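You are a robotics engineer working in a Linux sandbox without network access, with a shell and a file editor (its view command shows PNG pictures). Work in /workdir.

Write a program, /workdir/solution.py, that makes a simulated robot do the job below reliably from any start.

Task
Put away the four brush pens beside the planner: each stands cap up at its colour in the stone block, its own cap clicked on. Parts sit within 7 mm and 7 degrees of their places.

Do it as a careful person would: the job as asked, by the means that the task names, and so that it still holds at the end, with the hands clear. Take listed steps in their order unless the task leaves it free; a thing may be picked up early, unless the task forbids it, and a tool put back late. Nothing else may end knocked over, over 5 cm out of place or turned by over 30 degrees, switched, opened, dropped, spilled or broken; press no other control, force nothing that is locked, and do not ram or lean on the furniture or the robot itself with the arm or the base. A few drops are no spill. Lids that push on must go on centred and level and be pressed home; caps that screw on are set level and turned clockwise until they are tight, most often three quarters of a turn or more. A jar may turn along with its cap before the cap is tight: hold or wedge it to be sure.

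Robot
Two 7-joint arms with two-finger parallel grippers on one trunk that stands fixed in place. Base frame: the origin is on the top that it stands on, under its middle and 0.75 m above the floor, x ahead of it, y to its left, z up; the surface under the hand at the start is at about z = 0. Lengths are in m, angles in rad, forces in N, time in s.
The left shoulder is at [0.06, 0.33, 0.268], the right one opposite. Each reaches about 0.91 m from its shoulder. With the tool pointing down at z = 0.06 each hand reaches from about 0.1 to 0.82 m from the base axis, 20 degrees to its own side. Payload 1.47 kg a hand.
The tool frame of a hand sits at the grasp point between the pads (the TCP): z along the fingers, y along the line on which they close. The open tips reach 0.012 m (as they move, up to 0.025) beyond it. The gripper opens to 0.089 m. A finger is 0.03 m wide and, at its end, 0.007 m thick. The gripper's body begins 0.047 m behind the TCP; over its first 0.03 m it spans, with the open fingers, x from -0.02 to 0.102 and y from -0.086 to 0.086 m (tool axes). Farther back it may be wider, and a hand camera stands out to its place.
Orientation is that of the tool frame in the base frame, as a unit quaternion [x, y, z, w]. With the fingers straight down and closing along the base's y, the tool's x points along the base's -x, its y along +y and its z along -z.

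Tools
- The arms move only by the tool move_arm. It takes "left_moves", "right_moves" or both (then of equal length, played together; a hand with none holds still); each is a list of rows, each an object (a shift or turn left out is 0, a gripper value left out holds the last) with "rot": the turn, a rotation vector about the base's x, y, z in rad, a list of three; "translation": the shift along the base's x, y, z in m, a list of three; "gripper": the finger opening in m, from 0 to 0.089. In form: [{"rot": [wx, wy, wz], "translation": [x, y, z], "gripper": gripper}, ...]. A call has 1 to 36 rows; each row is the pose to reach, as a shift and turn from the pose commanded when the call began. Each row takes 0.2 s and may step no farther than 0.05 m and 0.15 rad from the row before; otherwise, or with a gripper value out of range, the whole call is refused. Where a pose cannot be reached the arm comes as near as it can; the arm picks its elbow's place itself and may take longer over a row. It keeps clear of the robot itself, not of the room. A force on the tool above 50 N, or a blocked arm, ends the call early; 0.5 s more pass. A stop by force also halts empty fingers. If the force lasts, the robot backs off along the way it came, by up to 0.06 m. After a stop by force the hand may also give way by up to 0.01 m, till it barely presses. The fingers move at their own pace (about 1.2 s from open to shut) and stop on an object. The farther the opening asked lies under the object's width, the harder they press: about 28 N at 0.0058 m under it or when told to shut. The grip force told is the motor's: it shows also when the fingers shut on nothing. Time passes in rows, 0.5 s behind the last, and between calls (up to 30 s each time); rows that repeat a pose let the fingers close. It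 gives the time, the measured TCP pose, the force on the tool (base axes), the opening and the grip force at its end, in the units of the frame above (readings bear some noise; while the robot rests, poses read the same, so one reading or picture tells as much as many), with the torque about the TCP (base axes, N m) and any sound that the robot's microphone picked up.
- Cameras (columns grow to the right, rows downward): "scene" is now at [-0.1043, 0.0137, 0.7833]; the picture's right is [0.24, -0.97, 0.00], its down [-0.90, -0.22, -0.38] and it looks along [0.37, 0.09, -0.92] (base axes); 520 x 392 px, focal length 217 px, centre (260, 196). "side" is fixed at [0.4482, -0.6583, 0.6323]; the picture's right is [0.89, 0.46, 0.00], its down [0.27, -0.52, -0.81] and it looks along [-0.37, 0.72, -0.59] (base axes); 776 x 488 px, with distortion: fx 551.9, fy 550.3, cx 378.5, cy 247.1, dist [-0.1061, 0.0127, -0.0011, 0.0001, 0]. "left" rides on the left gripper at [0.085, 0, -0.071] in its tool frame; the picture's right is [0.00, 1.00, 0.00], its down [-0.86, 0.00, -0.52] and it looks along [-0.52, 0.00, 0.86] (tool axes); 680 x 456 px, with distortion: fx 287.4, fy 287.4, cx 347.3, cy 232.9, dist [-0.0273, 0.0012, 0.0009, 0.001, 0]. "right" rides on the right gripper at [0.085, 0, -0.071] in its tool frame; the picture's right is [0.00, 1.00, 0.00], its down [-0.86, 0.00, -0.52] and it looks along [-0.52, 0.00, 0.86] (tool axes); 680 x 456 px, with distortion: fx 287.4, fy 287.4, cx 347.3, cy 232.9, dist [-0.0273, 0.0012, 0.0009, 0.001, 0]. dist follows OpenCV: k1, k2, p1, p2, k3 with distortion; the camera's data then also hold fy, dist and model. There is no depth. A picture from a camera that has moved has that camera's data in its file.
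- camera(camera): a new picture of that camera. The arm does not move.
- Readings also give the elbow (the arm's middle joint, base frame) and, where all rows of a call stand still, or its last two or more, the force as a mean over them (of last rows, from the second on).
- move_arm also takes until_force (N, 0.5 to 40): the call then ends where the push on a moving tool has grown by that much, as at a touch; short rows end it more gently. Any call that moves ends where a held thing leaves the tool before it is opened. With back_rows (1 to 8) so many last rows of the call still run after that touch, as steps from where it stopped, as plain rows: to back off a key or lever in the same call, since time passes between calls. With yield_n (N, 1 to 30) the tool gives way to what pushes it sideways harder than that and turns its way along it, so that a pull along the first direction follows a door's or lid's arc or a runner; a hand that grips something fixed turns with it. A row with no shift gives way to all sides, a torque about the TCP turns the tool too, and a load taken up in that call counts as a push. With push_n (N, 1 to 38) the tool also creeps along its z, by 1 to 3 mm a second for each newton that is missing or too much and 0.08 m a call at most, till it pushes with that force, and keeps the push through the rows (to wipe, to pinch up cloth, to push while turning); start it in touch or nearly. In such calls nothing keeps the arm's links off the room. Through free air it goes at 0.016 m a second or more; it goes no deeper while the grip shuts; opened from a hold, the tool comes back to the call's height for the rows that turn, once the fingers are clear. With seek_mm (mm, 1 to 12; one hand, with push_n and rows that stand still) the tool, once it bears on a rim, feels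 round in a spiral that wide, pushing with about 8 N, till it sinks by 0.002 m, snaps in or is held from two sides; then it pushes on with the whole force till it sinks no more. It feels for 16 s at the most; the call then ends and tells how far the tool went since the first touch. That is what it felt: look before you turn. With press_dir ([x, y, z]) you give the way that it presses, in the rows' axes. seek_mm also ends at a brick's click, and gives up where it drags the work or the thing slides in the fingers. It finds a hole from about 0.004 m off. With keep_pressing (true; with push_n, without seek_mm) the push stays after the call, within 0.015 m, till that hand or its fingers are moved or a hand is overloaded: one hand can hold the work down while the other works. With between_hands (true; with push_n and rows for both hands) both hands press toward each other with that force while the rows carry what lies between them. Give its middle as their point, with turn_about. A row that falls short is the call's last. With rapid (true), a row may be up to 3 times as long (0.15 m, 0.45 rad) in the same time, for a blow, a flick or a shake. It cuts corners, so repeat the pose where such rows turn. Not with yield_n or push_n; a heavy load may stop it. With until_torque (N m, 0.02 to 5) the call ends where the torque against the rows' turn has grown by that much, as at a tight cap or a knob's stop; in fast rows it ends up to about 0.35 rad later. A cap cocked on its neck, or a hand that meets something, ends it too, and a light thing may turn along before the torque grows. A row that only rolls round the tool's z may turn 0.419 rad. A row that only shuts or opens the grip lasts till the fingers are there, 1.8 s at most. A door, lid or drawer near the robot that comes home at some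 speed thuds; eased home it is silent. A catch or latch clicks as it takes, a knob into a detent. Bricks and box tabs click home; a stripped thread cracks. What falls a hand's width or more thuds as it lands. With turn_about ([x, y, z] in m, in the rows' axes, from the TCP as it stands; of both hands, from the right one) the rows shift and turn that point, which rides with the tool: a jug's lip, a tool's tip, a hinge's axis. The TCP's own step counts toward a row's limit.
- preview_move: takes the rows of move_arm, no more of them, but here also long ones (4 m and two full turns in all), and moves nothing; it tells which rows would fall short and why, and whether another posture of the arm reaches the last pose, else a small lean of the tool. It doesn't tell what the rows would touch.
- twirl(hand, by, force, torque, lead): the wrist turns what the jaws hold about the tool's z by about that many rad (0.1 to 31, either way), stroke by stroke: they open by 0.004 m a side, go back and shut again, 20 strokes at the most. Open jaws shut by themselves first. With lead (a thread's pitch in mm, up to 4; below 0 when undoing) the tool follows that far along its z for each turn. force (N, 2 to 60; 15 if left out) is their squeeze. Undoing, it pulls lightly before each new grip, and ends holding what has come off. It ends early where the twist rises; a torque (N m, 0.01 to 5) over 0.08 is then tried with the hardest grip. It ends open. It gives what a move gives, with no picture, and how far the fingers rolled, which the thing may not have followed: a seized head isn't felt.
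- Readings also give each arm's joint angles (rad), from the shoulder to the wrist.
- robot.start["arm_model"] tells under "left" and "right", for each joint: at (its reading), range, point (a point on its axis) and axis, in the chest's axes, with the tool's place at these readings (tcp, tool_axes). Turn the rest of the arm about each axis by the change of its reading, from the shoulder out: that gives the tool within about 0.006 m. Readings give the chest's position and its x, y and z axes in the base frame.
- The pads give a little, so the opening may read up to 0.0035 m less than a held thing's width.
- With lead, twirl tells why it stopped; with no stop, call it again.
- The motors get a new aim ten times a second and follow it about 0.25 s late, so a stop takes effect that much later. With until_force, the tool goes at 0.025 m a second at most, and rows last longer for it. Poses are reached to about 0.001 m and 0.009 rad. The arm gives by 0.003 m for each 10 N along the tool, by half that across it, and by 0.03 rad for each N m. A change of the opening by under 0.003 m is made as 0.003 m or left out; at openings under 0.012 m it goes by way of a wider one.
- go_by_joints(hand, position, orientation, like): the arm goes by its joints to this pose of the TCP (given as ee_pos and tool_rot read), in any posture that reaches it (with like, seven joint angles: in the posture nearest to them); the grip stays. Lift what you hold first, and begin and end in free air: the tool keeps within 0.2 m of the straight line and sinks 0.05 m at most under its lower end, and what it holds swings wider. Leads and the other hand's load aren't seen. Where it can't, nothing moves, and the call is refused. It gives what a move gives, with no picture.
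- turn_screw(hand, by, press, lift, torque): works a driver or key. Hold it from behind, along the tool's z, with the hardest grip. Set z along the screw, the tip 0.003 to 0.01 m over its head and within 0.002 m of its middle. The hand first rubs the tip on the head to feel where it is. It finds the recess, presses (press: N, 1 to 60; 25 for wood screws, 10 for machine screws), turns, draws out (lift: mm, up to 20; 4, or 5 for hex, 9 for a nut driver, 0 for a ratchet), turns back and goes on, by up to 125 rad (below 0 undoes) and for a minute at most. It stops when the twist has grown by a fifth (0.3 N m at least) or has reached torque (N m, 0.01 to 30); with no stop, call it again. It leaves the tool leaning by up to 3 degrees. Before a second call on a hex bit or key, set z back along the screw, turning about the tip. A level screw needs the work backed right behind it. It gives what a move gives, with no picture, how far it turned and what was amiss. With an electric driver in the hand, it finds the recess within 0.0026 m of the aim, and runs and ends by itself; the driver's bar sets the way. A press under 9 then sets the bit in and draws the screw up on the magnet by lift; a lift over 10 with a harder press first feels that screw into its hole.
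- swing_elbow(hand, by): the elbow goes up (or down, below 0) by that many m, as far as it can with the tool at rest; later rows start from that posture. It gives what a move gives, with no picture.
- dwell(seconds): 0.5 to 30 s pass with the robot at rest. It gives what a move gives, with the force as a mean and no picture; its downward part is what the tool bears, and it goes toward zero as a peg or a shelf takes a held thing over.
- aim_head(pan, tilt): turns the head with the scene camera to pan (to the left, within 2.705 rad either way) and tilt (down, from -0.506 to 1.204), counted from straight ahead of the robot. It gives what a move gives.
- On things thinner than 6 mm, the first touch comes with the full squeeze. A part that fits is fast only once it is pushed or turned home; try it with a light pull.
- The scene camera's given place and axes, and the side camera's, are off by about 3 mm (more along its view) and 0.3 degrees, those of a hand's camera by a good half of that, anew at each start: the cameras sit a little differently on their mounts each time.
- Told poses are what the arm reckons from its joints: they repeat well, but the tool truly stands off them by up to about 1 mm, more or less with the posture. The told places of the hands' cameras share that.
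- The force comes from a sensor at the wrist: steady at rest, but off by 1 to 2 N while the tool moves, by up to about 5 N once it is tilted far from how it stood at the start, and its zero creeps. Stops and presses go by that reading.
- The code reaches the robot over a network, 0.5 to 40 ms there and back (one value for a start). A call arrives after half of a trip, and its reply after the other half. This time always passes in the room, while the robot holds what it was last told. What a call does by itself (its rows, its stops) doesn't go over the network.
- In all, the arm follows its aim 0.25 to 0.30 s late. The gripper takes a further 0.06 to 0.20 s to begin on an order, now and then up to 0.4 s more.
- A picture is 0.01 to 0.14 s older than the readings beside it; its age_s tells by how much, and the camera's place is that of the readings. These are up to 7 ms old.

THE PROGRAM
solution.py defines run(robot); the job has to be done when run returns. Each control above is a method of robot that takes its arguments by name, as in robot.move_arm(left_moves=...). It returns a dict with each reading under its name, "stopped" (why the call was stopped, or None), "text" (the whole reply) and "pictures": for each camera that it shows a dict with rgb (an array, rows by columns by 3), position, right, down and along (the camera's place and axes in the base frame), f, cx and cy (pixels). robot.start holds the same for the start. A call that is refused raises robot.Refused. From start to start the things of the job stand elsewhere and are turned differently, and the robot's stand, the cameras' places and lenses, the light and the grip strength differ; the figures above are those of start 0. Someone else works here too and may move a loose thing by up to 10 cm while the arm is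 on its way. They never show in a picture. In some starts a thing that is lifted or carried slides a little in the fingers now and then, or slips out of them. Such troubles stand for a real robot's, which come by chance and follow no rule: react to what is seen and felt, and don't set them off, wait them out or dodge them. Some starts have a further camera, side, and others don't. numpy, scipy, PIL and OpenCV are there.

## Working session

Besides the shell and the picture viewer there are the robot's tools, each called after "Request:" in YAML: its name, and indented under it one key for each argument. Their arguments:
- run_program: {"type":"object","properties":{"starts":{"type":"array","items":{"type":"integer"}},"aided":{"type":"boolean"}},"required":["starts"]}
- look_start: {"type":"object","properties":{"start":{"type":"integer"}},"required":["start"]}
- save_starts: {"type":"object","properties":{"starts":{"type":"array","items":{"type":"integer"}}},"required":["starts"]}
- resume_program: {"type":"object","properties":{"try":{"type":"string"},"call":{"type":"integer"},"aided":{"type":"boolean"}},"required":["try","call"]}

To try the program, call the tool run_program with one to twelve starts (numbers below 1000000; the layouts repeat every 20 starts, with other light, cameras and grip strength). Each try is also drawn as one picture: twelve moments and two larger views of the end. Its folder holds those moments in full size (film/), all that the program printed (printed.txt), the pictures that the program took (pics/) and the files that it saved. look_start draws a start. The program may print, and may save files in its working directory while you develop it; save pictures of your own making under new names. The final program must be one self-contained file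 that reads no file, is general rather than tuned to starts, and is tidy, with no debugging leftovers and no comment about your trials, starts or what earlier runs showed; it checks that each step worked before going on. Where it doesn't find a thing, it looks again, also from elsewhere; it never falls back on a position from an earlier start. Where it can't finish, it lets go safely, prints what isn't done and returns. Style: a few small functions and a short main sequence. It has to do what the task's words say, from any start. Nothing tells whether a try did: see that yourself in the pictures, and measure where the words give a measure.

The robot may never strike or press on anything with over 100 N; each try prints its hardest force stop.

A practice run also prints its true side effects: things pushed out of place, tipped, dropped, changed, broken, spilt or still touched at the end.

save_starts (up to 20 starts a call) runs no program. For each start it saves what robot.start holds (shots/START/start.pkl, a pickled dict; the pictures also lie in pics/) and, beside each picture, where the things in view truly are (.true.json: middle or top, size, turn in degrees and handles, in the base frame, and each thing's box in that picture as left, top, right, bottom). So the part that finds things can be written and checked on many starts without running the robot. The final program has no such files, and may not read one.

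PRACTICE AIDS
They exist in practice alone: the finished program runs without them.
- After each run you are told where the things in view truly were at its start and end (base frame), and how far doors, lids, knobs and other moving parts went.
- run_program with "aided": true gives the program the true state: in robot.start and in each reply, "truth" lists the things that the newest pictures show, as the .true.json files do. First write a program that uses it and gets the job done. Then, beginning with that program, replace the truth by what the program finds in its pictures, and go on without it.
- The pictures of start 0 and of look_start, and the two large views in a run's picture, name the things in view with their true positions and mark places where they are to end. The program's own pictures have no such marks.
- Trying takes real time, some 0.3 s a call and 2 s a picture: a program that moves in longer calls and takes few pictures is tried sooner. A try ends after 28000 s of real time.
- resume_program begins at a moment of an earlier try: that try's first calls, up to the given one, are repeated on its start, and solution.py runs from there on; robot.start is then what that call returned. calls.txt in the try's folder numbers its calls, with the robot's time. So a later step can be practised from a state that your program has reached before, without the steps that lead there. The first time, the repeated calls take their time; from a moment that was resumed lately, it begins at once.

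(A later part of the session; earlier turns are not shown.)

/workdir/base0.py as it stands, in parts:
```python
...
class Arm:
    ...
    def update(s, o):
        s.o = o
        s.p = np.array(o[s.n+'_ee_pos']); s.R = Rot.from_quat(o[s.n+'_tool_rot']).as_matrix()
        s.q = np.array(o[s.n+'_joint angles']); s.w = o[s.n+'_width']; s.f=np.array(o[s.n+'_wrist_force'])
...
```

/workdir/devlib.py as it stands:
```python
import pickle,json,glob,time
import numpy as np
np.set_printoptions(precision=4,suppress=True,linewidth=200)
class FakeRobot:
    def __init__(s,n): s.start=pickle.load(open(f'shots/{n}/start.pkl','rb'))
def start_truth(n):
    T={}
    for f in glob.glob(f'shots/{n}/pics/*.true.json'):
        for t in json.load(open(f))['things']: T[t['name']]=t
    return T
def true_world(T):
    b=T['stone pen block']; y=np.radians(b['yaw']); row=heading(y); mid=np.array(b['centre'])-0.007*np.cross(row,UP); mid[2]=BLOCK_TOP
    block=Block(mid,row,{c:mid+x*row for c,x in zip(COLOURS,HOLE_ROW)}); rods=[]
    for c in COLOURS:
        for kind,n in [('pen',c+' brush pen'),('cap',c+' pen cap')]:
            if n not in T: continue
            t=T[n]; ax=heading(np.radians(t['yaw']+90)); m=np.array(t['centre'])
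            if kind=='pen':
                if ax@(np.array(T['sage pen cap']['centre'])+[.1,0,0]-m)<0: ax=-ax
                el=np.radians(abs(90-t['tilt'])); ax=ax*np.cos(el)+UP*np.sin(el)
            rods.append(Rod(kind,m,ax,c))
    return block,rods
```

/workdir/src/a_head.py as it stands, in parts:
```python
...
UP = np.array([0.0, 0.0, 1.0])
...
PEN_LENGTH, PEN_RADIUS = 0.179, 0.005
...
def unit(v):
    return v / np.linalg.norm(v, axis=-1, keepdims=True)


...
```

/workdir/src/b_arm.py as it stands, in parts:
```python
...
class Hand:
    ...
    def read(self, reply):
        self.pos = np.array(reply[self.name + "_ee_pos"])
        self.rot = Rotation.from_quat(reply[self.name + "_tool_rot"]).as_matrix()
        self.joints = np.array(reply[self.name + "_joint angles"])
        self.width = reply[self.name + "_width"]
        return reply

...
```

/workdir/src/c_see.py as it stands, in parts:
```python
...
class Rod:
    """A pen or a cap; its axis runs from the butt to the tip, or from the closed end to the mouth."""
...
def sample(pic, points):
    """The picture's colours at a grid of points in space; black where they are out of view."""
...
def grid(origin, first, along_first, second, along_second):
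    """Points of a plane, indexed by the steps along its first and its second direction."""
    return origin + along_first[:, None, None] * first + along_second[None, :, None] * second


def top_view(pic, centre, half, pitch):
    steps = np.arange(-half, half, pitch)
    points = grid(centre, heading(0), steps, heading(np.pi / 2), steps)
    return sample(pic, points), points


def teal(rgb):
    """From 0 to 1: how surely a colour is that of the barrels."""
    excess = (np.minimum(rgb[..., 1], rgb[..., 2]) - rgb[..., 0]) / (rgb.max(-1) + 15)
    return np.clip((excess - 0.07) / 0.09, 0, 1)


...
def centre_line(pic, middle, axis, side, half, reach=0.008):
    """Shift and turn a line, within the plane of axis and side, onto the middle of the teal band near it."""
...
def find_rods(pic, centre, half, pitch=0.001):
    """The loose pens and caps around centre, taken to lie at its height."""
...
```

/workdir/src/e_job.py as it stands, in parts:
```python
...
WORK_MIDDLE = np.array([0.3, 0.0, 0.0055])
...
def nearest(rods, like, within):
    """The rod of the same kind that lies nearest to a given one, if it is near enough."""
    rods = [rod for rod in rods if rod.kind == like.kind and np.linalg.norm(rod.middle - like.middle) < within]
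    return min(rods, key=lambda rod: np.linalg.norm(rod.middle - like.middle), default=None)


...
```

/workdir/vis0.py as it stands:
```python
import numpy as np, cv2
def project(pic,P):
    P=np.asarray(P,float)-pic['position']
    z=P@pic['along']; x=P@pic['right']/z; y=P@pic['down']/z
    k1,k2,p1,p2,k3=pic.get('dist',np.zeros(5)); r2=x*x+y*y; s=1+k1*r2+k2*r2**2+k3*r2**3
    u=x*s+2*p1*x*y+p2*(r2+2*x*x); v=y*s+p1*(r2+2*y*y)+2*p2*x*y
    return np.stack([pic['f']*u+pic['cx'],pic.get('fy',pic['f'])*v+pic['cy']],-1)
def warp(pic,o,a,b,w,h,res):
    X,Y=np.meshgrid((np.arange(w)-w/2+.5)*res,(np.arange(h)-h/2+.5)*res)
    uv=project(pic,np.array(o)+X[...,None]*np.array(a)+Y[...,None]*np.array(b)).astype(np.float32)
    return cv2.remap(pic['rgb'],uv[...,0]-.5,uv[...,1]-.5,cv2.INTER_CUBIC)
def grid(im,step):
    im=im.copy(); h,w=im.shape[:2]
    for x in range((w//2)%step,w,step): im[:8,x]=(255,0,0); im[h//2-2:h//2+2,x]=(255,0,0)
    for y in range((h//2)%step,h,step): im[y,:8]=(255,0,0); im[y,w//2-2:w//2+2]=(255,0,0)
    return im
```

```bash
cd /workdir; cat > ld.py <<'E'
import pickle,sys,glob,os
for f in ['a_head','b_arm','c_see','d_paths','e_job']: exec(open(f'/workdir/src/{f}.py').read())
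exec(open('/workdir/devlib.py').read())
import vis0
def load(p): return pickle.load(open(f'/workdir/runs/{p}/log.pkl','rb'))
def toRod(d): return None if d is None else Rod(d['kind'],d['middle'].copy(),d['axis'].copy(),d['colour'])
def montage(ims,cols=2,sc=1,out='v/a.png',labels=None):
    a=[]
    for i,im in enumerate(ims):
        if isinstance(im,dict): im=im['rgb']
        im=np.ascontiguousarray(np.clip(im,0,255).astype(np.uint8)[...,::-1])
        im=cv2.resize(im,None,fx=sc,fy=sc,interpolation=cv2.INTER_AREA if sc<1 else cv2.INTER_CUBIC)
        cv2.putText(im,str(labels[i] if labels else i),(3,14),0,.5,(0,0,255),1); a.append(im)
    H=max(x.shape[0] for x in a); W=max(x.shape[1] for x in a)
    a=[np.pad(x,((0,H-x.shape[0]+1),(0,W-x.shape[1]+1),(0,0))) for x in a]
    while len(a)%cols: a.append(a[0]*0)
    cv2.imwrite(out,np.vstack([np.hstack(a[i:i+cols]) for i in range(0,len(a),cols)]))
E
cat > t.py <<'E'
exec(open('ld.py').read())
for r in ['008_start2','008_start3']:
    L=load(r); print(r)
    T={}
    for e in L:
        if e.get('truth'): T.update(e['truth'])
        if e.get('fn')=='find_rods':
            print(' find',np.round(e['args'][1],3),e['args'][2:],[(x['kind'],x['colour'],x['middle'][:2].round(3).tolist()) for x in e['result']])
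        if e.get('fn')=='stereo_rod': print(' stereo',e['result'])
        if e.get('fn')=='pen_colour_costs': print(' col',e['result'])
    for k,v in T.items(): print(k,v['centre'],v['yaw'])
E
python3 t.py
```

```text
008_start2
 find [0.3   0.    0.006] [0.6] [('cap', 'rose', [0.204, 0.22]), ('cap', 'ochre', [0.217, 0.144]), ('pen', None, [0.326, 0.31]), ('cap', 'sand', [0.25, -0.288]), ('pen', None, [0.367, -0.168]), ('cap', 'sage', [0.345, 0.064])]
 find [0.3   0.    0.006] [0.6] [('pen', None, [0.306, 0.275]), ('cap', 'rose', [0.204, 0.219]), ('cap', 'ochre', [0.217, 0.141]), ('cap', 'sand', [0.25, -0.289]), ('pen', None, [0.368, -0.168]), ('cap', 'sage', [0.347, 0.075]), ('pen', None, [0.465, -0.081]), ('cap', 'sand', [0.646, 0.185])]
 find [0.326 0.31  0.006] [0.22, 0.0007] [('cap', 'sand', [0.212, 0.207]), ('cap', 'sand', [0.219, 0.141]), ('pen', None, [0.325, 0.31]), ('cap', 'sage', [0.412, 0.313])]
 find [0.326 0.31  0.006] [0.22, 0.0007] [('cap', 'sand', [0.206, 0.22]), ('pen', None, [0.326, 0.309]), ('cap', 'sand', [0.439, 0.317])]
 stereo {'kind': 'pen', 'middle': array([0.3261, 0.3092, 0.0079]), 'axis': array([ 0.9149, -0.4037, -0.0078]), 'colour': None}
 col [0.9576 0.241  0.6054 0.5782]
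 col [0.9581 0.2426 0.6051 0.5809]
 find [ 0.367 -0.168  0.006] [0.22, 0.0007] [('cap', 'sand', [0.25, -0.289]), ('pen', None, [0.369, -0.167])]
 find [ 0.367 -0.168  0.006] [0.22, 0.0007] [('cap', 'sand', [0.25, -0.288]), ('pen', None, [0.37, -0.164])]
 stereo {'kind': 'pen', 'middle': array([ 0.3687, -0.1659,  0.0076]), 'axis': array([ 0.4394,  0.8983, -0.    ]), 'colour': None}
 col [0.7464 0.0882 0.4458 0.2994]
 col [0.7498 0.0932 0.4512 0.2985]
 find [0.306 0.275 0.006] [0.22, 0.0007] [('cap', 'sand', [0.205, 0.22]), ('cap', 'ochre', [0.219, 0.144]), ('pen', None, [0.326, 0.31])]
 find [0.306 0.275 0.006] [0.22, 0.0007] [('cap', 'sand', [0.205, 0.219]), ('pen', None, [0.324, 0.31])]
 stereo {'kind': 'pen', 'middle': array([0.3257, 0.3094, 0.0084]), 'axis': array([ 0.9144, -0.4047, -0.0052]), 'colour': None}
 find [0.326 0.309 0.008] [0.22, 0.0007] [('cap', 'sand', [0.208, 0.221]), ('cap', 'sand', [0.222, 0.143]), ('pen', None, [0.327, 0.308]), ('cap', 'sage', [0.412, 0.311])]
 find [0.326 0.309 0.008] [0.22, 0.0007] [('cap', 'rose', [0.209, 0.221]), ('pen', None, [0.327, 0.309]), ('cap', 'sage', [0.411, 0.312])]
 stereo {'kind': 'pen', 'middle': array([0.326 , 0.3092, 0.0067]), 'axis': array([ 0.9145, -0.4045, -0.0056]), 'colour': None}
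 col [0.9649 0.2508 0.6118 0.5885]
 col [0.9628 0.2485 0.6096 0.5866]
 find [ 0.465 -0.081  0.006] [0.22, 0.0007] [('cap', 'sage', [0.339, 0.09]), ('pen', None, [0.46, -0.055])]
 find [ 0.465 -0.081  0.006] [0.22, 0.0007] [('cap', 'sage', [0.335, 0.088]), ('pen', None, [0.456, -0.055])]
 stereo {'kind': 'pen', 'middle': array([ 0.4606, -0.0733,  0.0209]), 'axis': array([-0.2417,  0.96  ,  0.1412]), 'colour': None}
 find [ 0.461 -0.073  0.021] [0.22, 0.0007] [('cap', 'sand', [0.255, -0.268]), ('pen', None, [0.462, -0.08])]
 find [ 0.461 -0.073  0.021] [0.22, 0.0007] [('cap', 'sand', [0.262, -0.267]), ('pen', None, [0.463, -0.081])]
 stereo {'kind': 'pen', 'middle': array([ 0.4642, -0.0844,  0.0174]), 'axis': array([ 0.2419, -0.9601, -0.1404]), 'colour': None}
 find [ 0.464 -0.084  0.017] [0.22, 0.0007] [('cap', 'sage', [0.346, 0.072]), ('pen', None, [0.459, -0.062])]
 find [ 0.464 -0.084  0.017] [0.22, 0.0007] [('cap', 'sage', [0.345, 0.072]), ('pen', None, [0.458, -0.063])]
 stereo {'kind': 'pen', 'middle': array([ 0.4603, -0.0732,  0.0199]), 'axis': array([-0.2411,  0.9612,  0.1339]), 'colour': None}
 find [ 0.46  -0.073  0.02 ] [0.22, 0.0007] [('cap', 'sand', [0.255, -0.269]), ('pen', None, [0.463, -0.081])]
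 find [ 0.46  -0.073  0.02 ] [0.22, 0.0007] [('cap', 'sand', [0.261, -0.269]), ('pen', None, [0.463, -0.08])]
 stereo {'kind': 'pen', 'middle': array([ 0.4638, -0.0834,  0.0185]), 'axis': array([ 0.2414, -0.9607, -0.1374]), 'colour': None}
stone pen block [0.184, -0.097, 0.028] 109.0
ochre brush pen [0.292, 0.277, 0.005] -90.0
sand brush pen [0.324, 0.31, 0.005] -114.0
sage brush pen [0.461, -0.072, 0.017] 19.0
rose brush pen [0.367, -0.167, 0.005] 154.0
ochre pen cap [0.219, 0.143, 0.006] -86.0
sand pen cap [0.251, -0.285, 0.006] -90.0
sage pen cap [0.348, 0.071, 0.017] 156.0
rose pen cap [0.206, 0.22, 0.006] -90.0
008_start3
 find [0.3   0.    0.006] [0.6] [('pen', None, [0.262, 0.3]), ('cap', 'rose', [0.218, 0.169]), ('cap', 'sand', [0.254, -0.308]), ('pen', None, [0.348, -0.233]), ('cap', 'sage', [0.358, 0.03]), ('cap', 'sage', [0.676, 0.207])]
 find [0.3   0.    0.006] [0.6] [('cap', 'ochre', [0.206, 0.096]), ('cap', 'rose', [0.222, 0.172]), ('pen', None, [0.288, 0.225]), ('cap', 'sand', [0.257, -0.296]), ('cap', 'sage', [0.362, 0.046]), ('cap', 'sand', [0.651, 0.202])]
 find [0.3   0.    0.006] [0.6] [('pen', None, [0.25, 0.307]), ('pen', None, [0.285, 0.225]), ('cap', 'ochre', [0.203, 0.095]), ('cap', 'rose', [0.219, 0.172]), ('cap', 'sand', [0.256, -0.3]), ('pen', None, [0.348, -0.229]), ('cap', 'sage', [0.362, 0.039]), ('cap', 'sand', [0.662, 0.09])]
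 find [0.3   0.    0.006] [0.6] [('pen', None, [0.264, 0.3]), ('cap', 'ochre', [0.203, 0.092]), ('cap', 'rose', [0.22, 0.17]), ('cap', 'sage', [0.352, 0.22]), ('cap', 'sage', [0.357, 0.022]), ('cap', 'sand', [0.785, 0.238]), ('cap', 'sand', [0.789, 0.125])]
 find [0.3   0.    0.006] [0.6] [('cap', 'ochre', [0.206, 0.102]), ('cap', 'sand', [0.257, -0.298]), ('cap', 'sage', [0.361, 0.052]), ('cap', 'sand', [0.383, -0.167]), ('pen', None, [0.719, 0.135])]
 find [0.262 0.3   0.006] [0.22, 0.0007] [('pen', None, [0.265, 0.301]), ('cap', 'ochre', [0.204, 0.095]), ('cap', 'rose', [0.221, 0.174])]
 find [0.262 0.3   0.006] [0.22, 0.0007] [('cap', 'ochre', [0.204, 0.092]), ('cap', 'rose', [0.22, 0.173])]
stone pen block [0.195, -0.137, 0.028] 116.0
ochre brush pen [0.287, 0.224, 0.005] -93.0
sand brush pen [0.266, 0.301, 0.005] -108.0
sage brush pen [0.448, -0.121, 0.017] 9.0
rose brush pen [0.349, -0.228, 0.005] 149.0
ochre pen cap [0.206, 0.095, 0.006] -90.0
sand pen cap [0.257, -0.299, 0.006] -84.0
sage pen cap [0.362, 0.039, 0.017] 146.0
rose pen cap [0.222, 0.171, 0.006] -95.0
```

```bash
cd /workdir; cat > t.py <<'E'
exec(open('ld.py').read())
L=load('008_start2'); P=[e['args'][0] for e in L if e.get('fn')=='find_rods']
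montage([P[0],P[1],P[3],P[11]],2)
L=load('008_start3'); P=[e['args'][0] for e in L if e.get('fn')=='find_rods']
montage([P[0],P[1],P[2],P[6]],2,out='v/b.png')
E
python3 t.py
```

```text
(no output)
```

View /workdir/v/a.png

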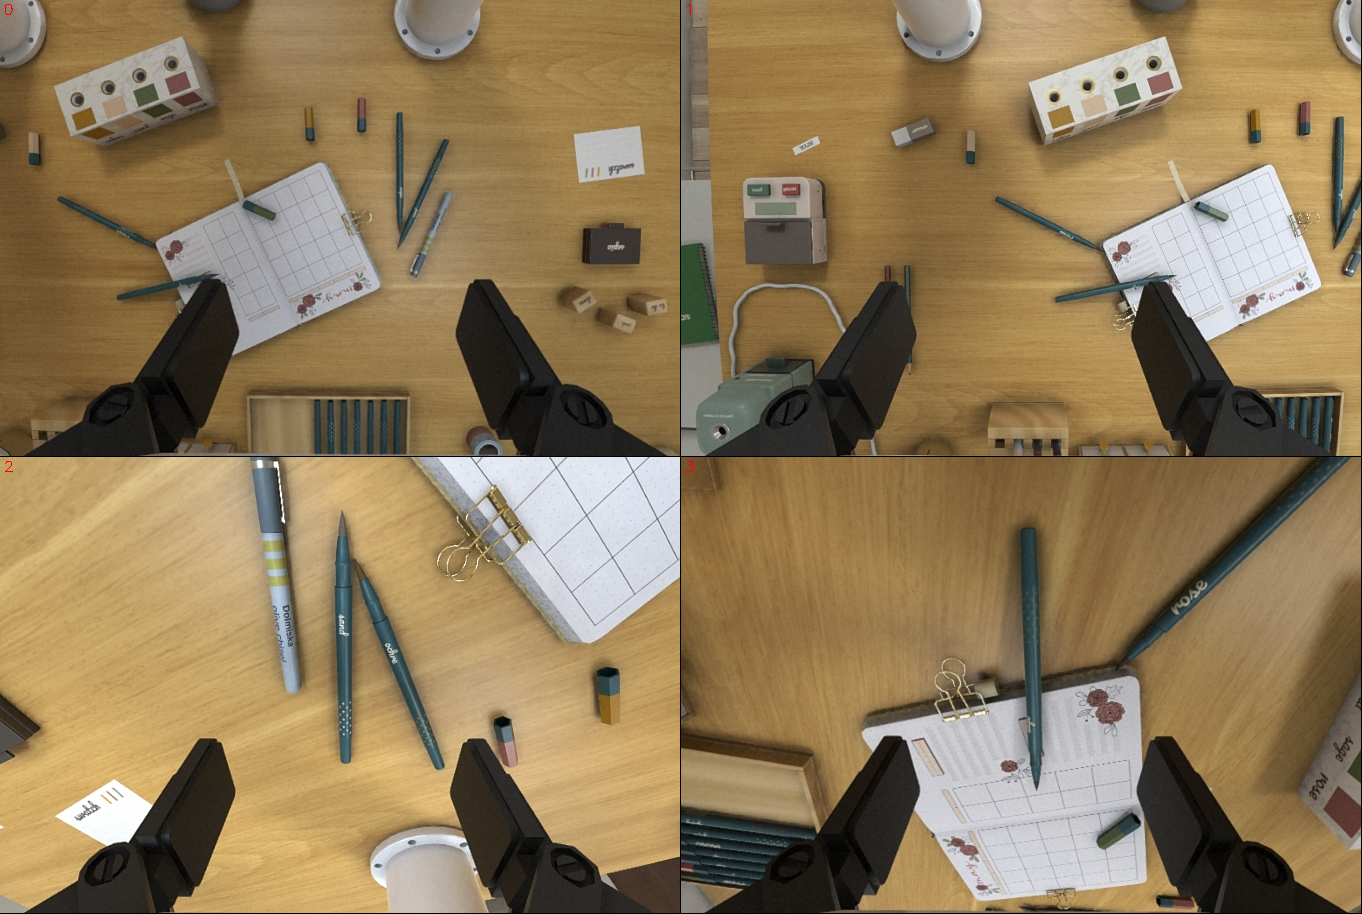

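View /workdir/v/b.png

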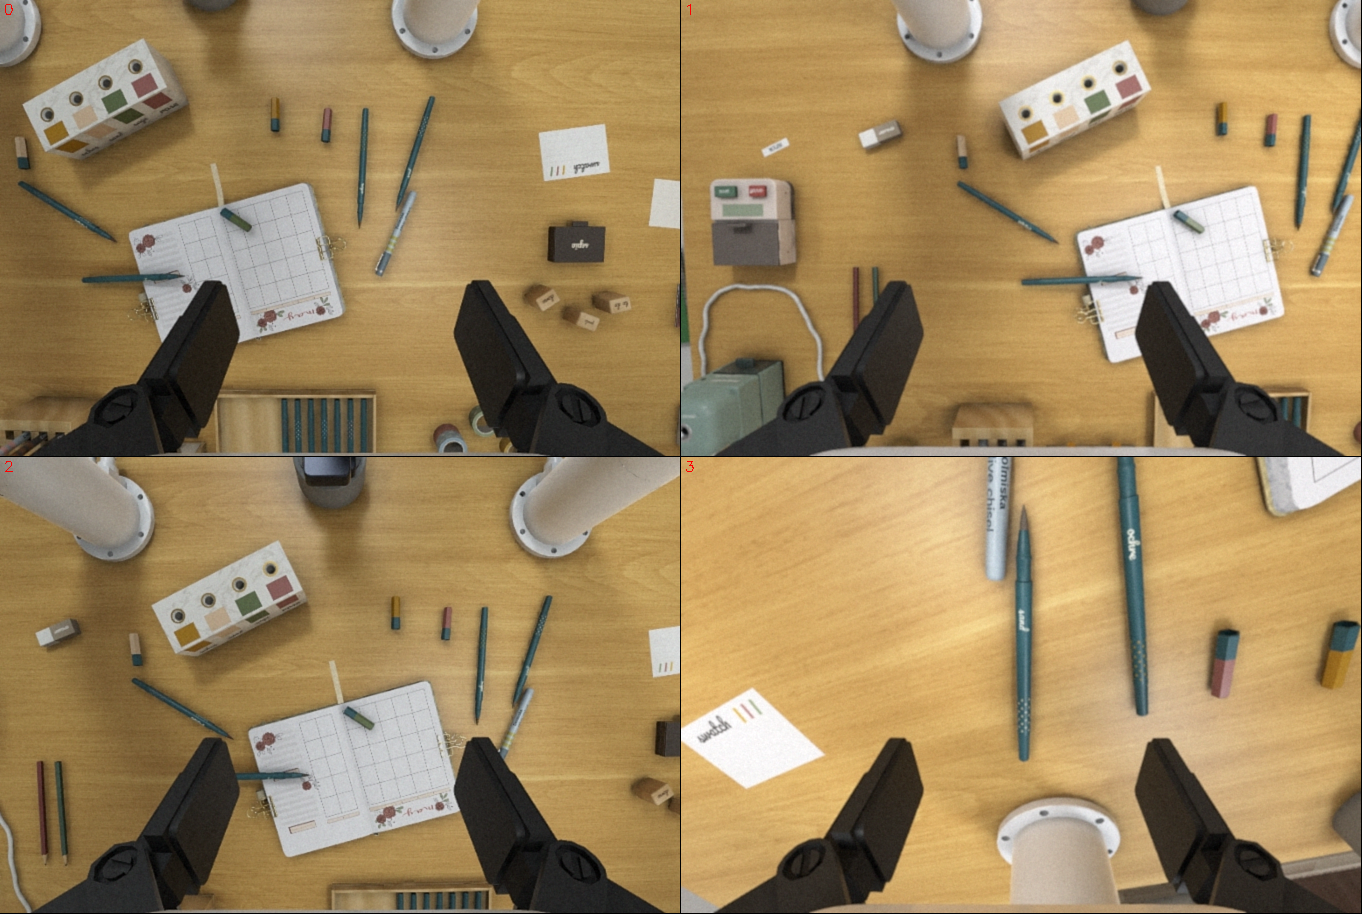

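```bash
cd /workdir; cat > new1.py <<'E'
PEN_OUTLINE = np.array([[-0.001, 0.001, 0.03, 0.139, 0.141, 0.153, 0.165, 0.178],  # the width along a pen
                        [0.0, 0.0086, 0.01, 0.01, 0.0082, 0.008, 0.0048, 0.0]])

def darkness(rgb):
    red = rgb[..., 0] + 5
    return np.clip((0.85 - red / ndimage.grey_closing(red, (1, 55))) / 0.4, 0, 1)

def strip(pic, origin, axis, along, reach):
    side = unit(np.cross(axis, origin - pic["position"]))
    return sample(pic, grid(origin, axis, along, side, np.arange(-reach, reach + 1e-6, 0.0005)))

def match_pen(pic, middle, axis, scales, dbg=False):
    along, across = np.arange(-0.17, 0.17, 0.001), np.abs(np.arange(-16, 17) * 0.0005)
    found = []
    for way, scale in itertools.product((axis, -axis), scales):
        seen = darkness(strip(pic, middle, way, along, 0.02))[:, 24:-24]
        half = scale / 2 * np.interp(np.arange(-0.012, 0.19, 0.001 / scale), *PEN_OUTLINE)
        outline = np.clip((half[:, None] - across) / 0.001 + 0.5, 0, 1) * (half[:, None] > 0)
        scores = cv2.matchTemplate(seen, outline.astype(np.float32), cv2.TM_CCOEFF_NORMED)[:, 0]
        offset = along[scores.argmax()] + (0.012 + PEN_LENGTH / 2) * scale
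        found.append((scores.max(), Rod("pen", middle + offset * way, way)))
    best=max(found, key=lambda f: f[0])
    best[1].dbg=(best[0], best[0]-max(f[0] for f in found if f[1].axis@best[1].axis<0))
    return best

def pen_at(pic, middle, axis):
    line = centre_line(pic, middle, axis, np.cross(UP, axis), 0.06)
    if line is None:
        return None
    score, pen = match_pen(pic, *line, scales=(0.98, 1.01, 1.04, 1.07, 1.1, 1.14))
    return pen
E
cat > t.py <<'E'
exec(open('ld.py').read()); exec(open('new1.py').read())
for r in ['008_start2','008_start3']:
    L=load(r); print(r)
    T={}
    for e in L:
        if e.get('truth'): T.update(e['truth'])
    blk,rods=true_world(T)
    for e in L:
        if e.get('fn')=='find_rods':
            out=[]
            for x in find_rods(*e['args']):
                if x.kind!='pen': continue
                t=nearest(rods,x,0.04)
                out.append('%s %s %.2f/%.3f d=%s'%(t.colour if t else 'FALSE', ('FLIP' if t.axis@x.axis<0 else '') if t else x.middle[:2].round(2),*x.dbg, '%.0f'%(1e3*(x.middle-t.middle)@t.axis) if t else ''))
            print(' ',e['args'][2],' | '.join(out))
E
python3 t.py
```

```text
008_start2
  0.6 ochre FLIP 0.85/0.021 d=-20 | sand  0.89/0.037 d=1 | rose  0.91/0.010 d=1 | sage  0.83/0.024 d=-7 | FALSE [0.69 0.15] 0.63/0.000 d= | FALSE [0.69 0.19] 0.61/0.000 d= | FALSE [0.69 0.21] 0.61/0.000 d= | FALSE [0.69 0.26] 0.59/0.000 d= | FALSE [0.69 0.28] 0.58/0.000 d= | FALSE [0.69 0.17] 0.60/0.000 d= | FALSE [0.69 0.24] 0.62/0.000 d=
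  0.6 ochre FLIP 0.65/0.004 d=1 | sand FLIP 0.40/0.000 d=32 | rose  0.86/0.029 d=-1 | sage  0.74/0.012 d=1 | FALSE [0.68 0.26] 0.15/0.000 d= | FALSE [0.68 0.28] 0.17/0.000 d= | FALSE [0.68 0.24] 0.23/0.000 d=
  0.22 ochre FLIP 0.78/0.005 d=-19 | sand  0.78/0.025 d=4
  0.22 ochre FLIP 0.85/0.026 d=-19 | sand  0.88/0.032 d=4
  0.22 rose  0.85/0.034 d=4
  0.22 rose  0.72/0.000 d=9 | FALSE [ 0.48 -0.14] 0.33/0.000 d=
  0.22 ochre  0.75/0.006 d=10 | sand  0.72/0.039 d=-8
  0.22 ochre FLIP 0.85/0.022 d=-20 | sand  0.87/0.030 d=3
  0.22 ochre  0.79/0.001 d=13 | sand  0.79/0.024 d=4
  0.22 ochre FLIP 0.85/0.026 d=-19 | sand  0.88/0.031 d=5
  0.22 rose  0.53/0.007 d=36 | sage  0.77/0.053 d=10
  0.22 rose FLIP 0.51/0.006 d=8 | sage  0.80/0.053 d=11
  0.22 rose FLIP 0.61/0.004 d=32 | sage  0.89/0.055 d=9
  0.22 sage  0.91/0.048 d=10
  0.22 rose  0.51/0.014 d=36 | sage  0.82/0.079 d=7
  0.22 FALSE [ 0.39 -0.14] 0.48/0.013 d= | sage  0.85/0.073 d=6
  0.22 rose FLIP 0.62/0.002 d=32 | sage  0.88/0.054 d=8
  0.22 sage  0.91/0.048 d=9
008_start3
  0.6 sand  0.92/0.023 d=-1 | ochre  0.95/0.043 d=-1 | rose  0.93/0.032 d=-5 | sage  0.93/0.024 d=-9 | FALSE [0.69 0.14] 0.62/0.000 d= | FALSE [0.69 0.16] 0.61/0.000 d= | FALSE [0.69 0.23] 0.57/0.000 d= | FALSE [0.69 0.1 ] 0.61/0.000 d= | FALSE [0.69 0.12] 0.62/0.000 d= | FALSE [0.69 0.18] 0.62/0.000 d=
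  0.6 sand FLIP 0.56/0.006 d=38 | ochre  0.72/0.011 d=4 | rose  0.89/0.025 d=5 | sage  0.88/0.047 d=4
  0.6 sand FLIP 0.79/0.006 d=-13 | ochre  0.88/0.036 d=-1 | rose  0.92/0.047 d=-0 | sage FLIP 0.64/0.000 d=19
  0.6 sand  0.84/0.016 d=1 | ochre  0.87/0.030 d=1 | sage  0.56/0.000 d=9 | FALSE [0.71 0.22] 0.58/0.002 d= | FALSE [0.74 0.2 ] 0.49/0.000 d=
  0.6 rose  0.85/0.030 d=4 | sage  0.85/0.042 d=9 | FALSE [0.74 0.14] 0.18/0.004 d= | FALSE [0.74 0.11] 0.07/0.001 d=
  0.22 sand  0.79/0.001 d=-0 | ochre FLIP 0.85/0.002 d=-24
  0.22 sand  0.87/0.021 d=-1 | ochre  0.80/0.003 d=-2
```

```bash
cd /workdir; cat > t.py <<'E'
exec(open('ld.py').read()); exec(open('new1.py').read())
ims=[]
for r,ks in [('008_start2',[0,3,5,7,11]),('008_start3',[0,5,6])]:
    L=load(r); T={}
    for e in L:
        if e.get('truth'): T.update(e['truth'])
    blk,rods=true_world(T)
    E=[e for e in L if e.get('fn')=='find_rods']
    for k in ks:
        e=E[k]
        for x in find_rods(*e['args']):
            if x.kind!='pen' or x.dbg[0]<.7: continue
            t=nearest(rods,x,0.04)
            if t is None: continue
            ax=x.axis*np.sign(x.axis@t.axis); m=x.middle+ax*((t.middle-x.middle)@ax)
            s=strip(e['args'][0],m,ax,np.arange(-.11,.11,.0005),.02)
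            d=darkness(s)
            ims.append(np.vstack([s.transpose(1,0,2)[16:-16],np.repeat(d.T[16:-16,:,None]*255,3,2)]))
montage(ims[:21],3,1.0)
E
python3 t.py
```

```text
(no output)
```

View /workdir/v/a.png

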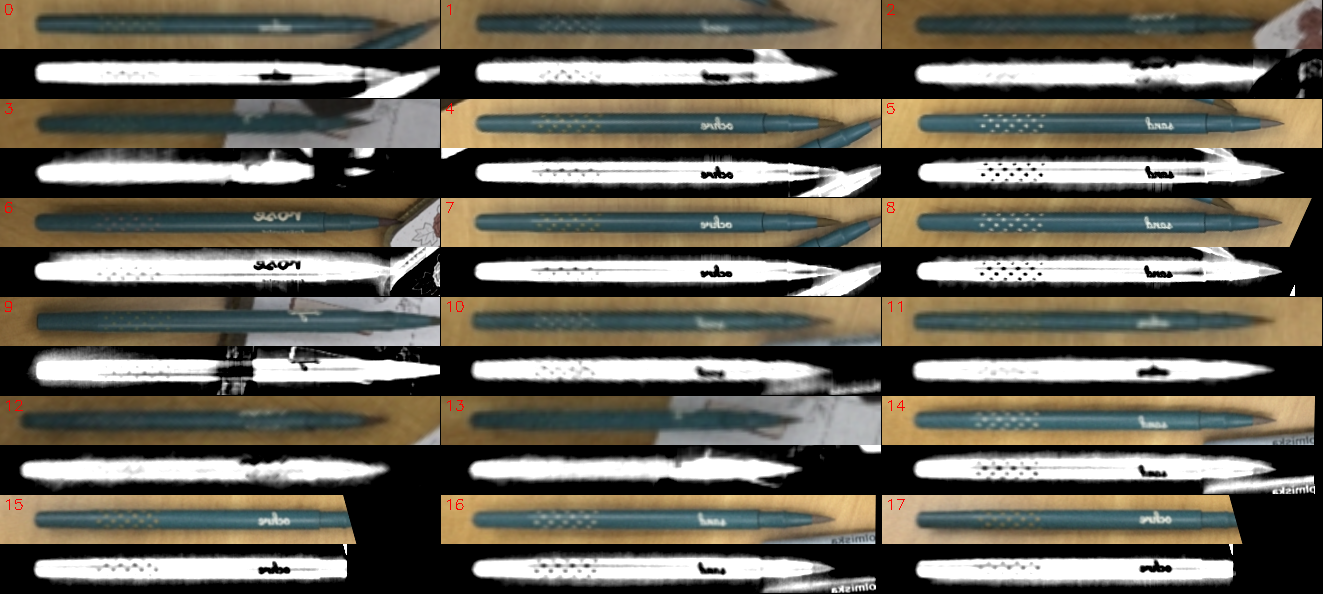

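```bash
cd /workdir; cat > new1.py <<'E'
PEN_TEAL = 0.166

def strip(pic, origin, axis, along, reach):
    side = unit(np.cross(axis, origin - pic["position"]))
    return sample(pic, grid(origin, axis, along, side, np.arange(-reach, reach + 1e-6, 0.0005)))

def teal_run(rgb):
    """The first and the last row of the stretch in which the middle of a strip is teal."""
    middle = rgb.shape[1] // 2
    total = np.cumsum(teal(rgb[:, middle - 6:middle + 7]).max(1) - 0.75)
    last = np.argmax(total - np.minimum.accumulate(total))
    return np.argmin(total[:last + 1]) + 1, last

def dark_widths(rgb):
    """How wide the dark band down the middle of a strip is in each row; the narrower side counts."""
    red, middle = rgb[..., 0] + 5, rgb.shape[1] // 2
    dark = np.clip((0.8 - red / np.percentile(red, 85, axis=1, keepdims=True)) / 0.3, 0, 1)
    halves = [np.maximum.accumulate(half[:, -16:], axis=1) for half in (dark[:, :middle], dark[:, :middle:-1])]
    return np.minimum(*halves).sum(1) * 0.001

def match_pen(pic, middle, axis):
    along = np.arange(-0.17, 0.17, 0.001)
    rgb = strip(pic, middle, axis, along, 0.016)
    first, last = teal_run(rgb)
    if not 155 < last - first < 195 or first < 12 or last > len(along) - 12:
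        return None
    width = dark_widths(rgb) * 166 / (last - first)
    taper = width[first + 3:first + 15].mean() - width[last - 14:last - 2].mean()
    brush = np.minimum(width[last + 3:last + 9], 0.003).mean() - np.minimum(width[first - 8:first - 2], 0.003).mean()
    sign = np.sign(taper + brush)
    pen = Rod("pen", middle + axis * ((along[first] + along[last]) / 2 + sign * (PEN_LENGTH - PEN_TEAL) / 2), sign * axis)
    pen.dbg = (last - first, 1e3*np.median(width[first:last]), 1e3*taper*sign, 1e3*brush*sign)
    return pen

def pen_at(pic, middle, axis):
    line = centre_line(pic, middle, axis, np.cross(UP, axis), 0.06)
    return line and match_pen(pic, *line)
E
cat > t.py <<'E'
exec(open('ld.py').read()); exec(open('new1.py').read())
for r in ['008_start2','008_start3']:
    L=load(r); print(r)
    T={}
    for e in L:
        if e.get('truth'): T.update(e['truth'])
    blk,rods=true_world(T)
    for e in L:
        if e.get('fn')=='find_rods':
            out=[]
            for x in find_rods(*e['args']):
                if x.kind!='pen': continue
                t=nearest(rods,x,0.04)
                out.append('%s %s L%d w%.1f t%.1f b%.1f d=%s'%(t.colour if t else 'FALSE', ('FLIP' if t.axis@x.axis<0 else '') if t else x.middle[:2].round(2),*x.dbg, '%.0f'%(1e3*(x.middle-t.middle)@t.axis) if t else ''))
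            print(' ',e['args'][2],' | '.join(out))
E
python3 t.py
```

```text
008_start2
  0.6 ochre  L163 w9.7 t-0.6 b2.5 d=-1 | sand  L164 w9.2 t-0.1 b2.6 d=-1 | rose  L161 w10.1 t-0.1 b2.4 d=-3
  0.6 ochre FLIP L164 w8.4 t6.1 b-2.9 d=-14 | rose  L163 w9.8 t2.0 b2.5 d=-3 | sage  L174 w9.5 t1.9 b1.8 d=2
  0.22 ochre  L169 w9.4 t-2.3 b3.0 d=0 | sand  L169 w9.4 t0.6 b2.6 d=0
  0.22 ochre  L169 w10.0 t-0.1 b3.0 d=0 | sand  L168 w10.4 t1.0 b2.8 d=1
  0.22 rose  L170 w10.6 t0.2 b3.0 d=0
  0.22 rose  L169 w9.7 t0.9 b3.0 d=1
  0.22 ochre  L168 w9.4 t-2.7 b3.0 d=-1 | sand FLIP L170 w9.3 t-0.2 b0.3 d=-14
  0.22 ochre  L168 w9.8 t-0.6 b2.9 d=-0 | sand  L169 w10.0 t0.5 b2.7 d=-0
  0.22 ochre  L165 w9.5 t-2.0 b3.0 d=1 | sand  L166 w9.4 t0.5 b2.7 d=2
  0.22 ochre  L165 w10.2 t-0.5 b3.0 d=2 | sand  L166 w10.5 t0.1 b2.8 d=2
  0.22 
  0.22 
  0.22 sage  L156 w11.4 t1.6 b3.0 d=7
  0.22 sage  L156 w10.1 t0.8 b2.9 d=8
  0.22 sage  L184 w8.7 t4.5 b2.0 d=7
  0.22 sage  L184 w8.8 t3.4 b1.3 d=7
  0.22 sage  L157 w11.3 t2.0 b3.0 d=7
  0.22 sage  L156 w10.2 t0.8 b2.9 d=7
008_start3
  0.6 sand  L163 w9.5 t0.2 b2.3 d=-4 | ochre  L162 w10.0 t1.2 b2.6 d=-4 | rose  L165 w9.4 t-0.4 b2.6 d=-8
  0.6 ochre  L160 w8.0 t-0.4 b2.3 d=0 | rose  L157 w9.6 t1.0 b2.0 d=0 | sage  L169 w8.5 t1.0 b1.6 d=5
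  0.6 sand  L164 w9.2 t-2.6 b2.9 d=-3 | ochre  L163 w9.2 t1.6 b2.3 d=-2 | rose  L163 w9.7 t0.1 b2.2 d=-2
  0.6 sand  L163 w9.6 t0.7 b2.4 d=-2 | ochre  L162 w9.7 t1.0 b2.7 d=-2
  0.6 sage  L179 w8.3 t1.1 b0.7 d=10 | FALSE [0.73 0.13] L161 w12.9 t-0.4 b0.6 d= | FALSE [0.73 0.11] L156 w16.8 t1.8 b1.0 d=
  0.22 sand  L166 w9.8 t-2.6 b2.9 d=-2 | ochre FLIP L157 w10.8 t0.5 b0.0 d=-19
  0.22 sand  L167 w10.6 t-0.2 b2.9 d=-2 | ochre  L158 w9.9 t0.1 b-0.0 d=-5
```

```bash
cd /workdir; cat >> ld.py <<'E'
def world_of(L):
    T={}
    for e in L:
        if e.get('truth'):
            for k,v in e['truth'].items(): T.setdefault(k,v)
    return true_world(T)
def old_data():
    D=[]
    for r in ['008_start2','008_start3']:
        L=load(r); blk,rods=world_of(L)
        D+=[(r,e['args'],rods) for e in L if e.get('fn')=='find_rods']
    for n in range(20):
        blk,rods=true_world(start_truth(n)); P=FakeRobot(n).start['pictures']
        D+=[(f's{n}{h[0]}',(P[h],WORK_MIDDLE,0.6),rods) for h in ('left','right')]
    return D
E
cat > t.py <<'E'
exec(open('ld.py').read())
D=old_data(); ims=[];lab=[]
for name,args,rods in D:
    pic=args[0]; pitch=args[3] if len(args)>3 else .001
    rgb, points = top_view(pic, args[1], args[2], pitch)
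    mask = ndimage.binary_closing(ndimage.gaussian_filter(teal(rgb), 0.0008 / pitch) > 0.5, iterations=2)
    labels,_=ndimage.label(mask)
    for t in rods:
        if t.kind!='cap': continue
        c=t.middle+.01525*t.axis
        uv=vis0.project(pic,c)
        if not(15<uv[0]<665 and 15<uv[1]<440): continue
        ray=c-pic['position']; c0=pic['position']+ray*(args[1][2]-pic['position'][2])/ray[2]
        near=(np.linalg.norm(points-c0,axis=-1)<.014)
        area=(mask&near).sum()*pitch**2*1e6
        s=sample(pic,grid(t.middle,np.cross(UP,t.axis),np.arange(-.016,.016,.0006),t.axis,np.arange(-.036,.036,.0006)))
        if s.max(-1).mean()<45: continue
        ims.append(s); lab.append('%s %d'%(name[-4:],area))
print(len(ims)); montage(ims[:165],11,1,labels=lab)
E
python3 t.py
```

```text
106
```

View /workdir/v/a.png

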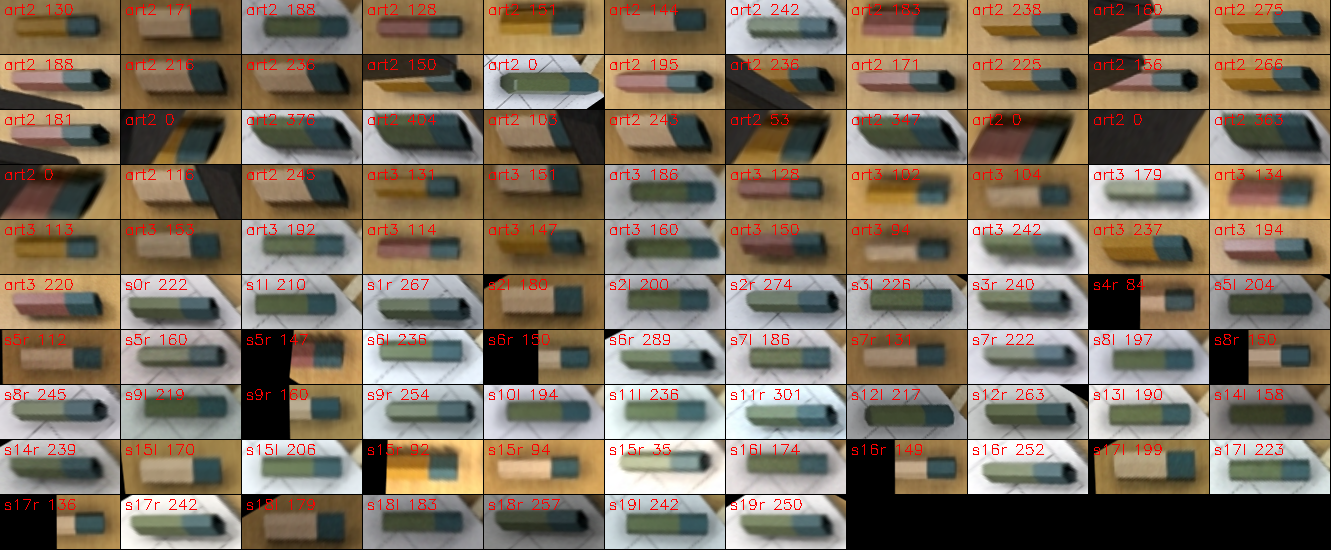

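```bash
cd /workdir; python3 - <<'E'
import pickle
for r in ['004_start1','005_start1']:
    P=pickle.load(open(f'runs/{r}/pics.pkl','rb')); print(r,{k:(v['position'].round(3).tolist() if hasattr(v['position'],'round') else v['position']) for k,v in P.items()})
E
cat > t.py <<'E'
exec(open('ld.py').read())
A=pickle.load(open('runs/004_start1/pics.pkl','rb'));B=pickle.load(open('runs/005_start1/pics.pkl','rb'))
ims=list(A.values())+list(B.values())
montage([p['rgb'][:,190:500] for p in ims if p['rgb'].shape[1]==680][:12],6,.75,labels=[k for P in (A,B) for k in P if P[k]['rgb'].shape[1]==680])
E
python3 t.py
```

```text
004_start1 {'a': [0.385, 0.268, 0.171], 'b': [0.385, 0.268, 0.098], 'c': [0.385, 0.268, 0.347], 'd': [0.301, -0.155, 0.356], 'e': [0.301, -0.155, 0.247], 's1': [0.703, -0.424, 0.695], 'f': [0.3, -0.155, 0.23], 's2': [0.703, -0.424, 0.695], 'g': [0.348, -0.138, 0.279], 's3': [0.703, -0.424, 0.695]}
005_start1 {'a': [0.306, 0.136, 0.171], 'b': [0.307, 0.136, 0.098], 'c': [0.307, 0.137, 0.348], 'd': [0.301, -0.16, 0.195], 'e': [0.3, -0.16, 0.138], 'f': [0.3, -0.159, 0.098], 's2': [0.703, -0.424, 0.695], 'g': [0.299, -0.16, 0.097], 'h': [0.347, -0.142, 0.127], 's3': [0.703, -0.424, 0.695]}
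```

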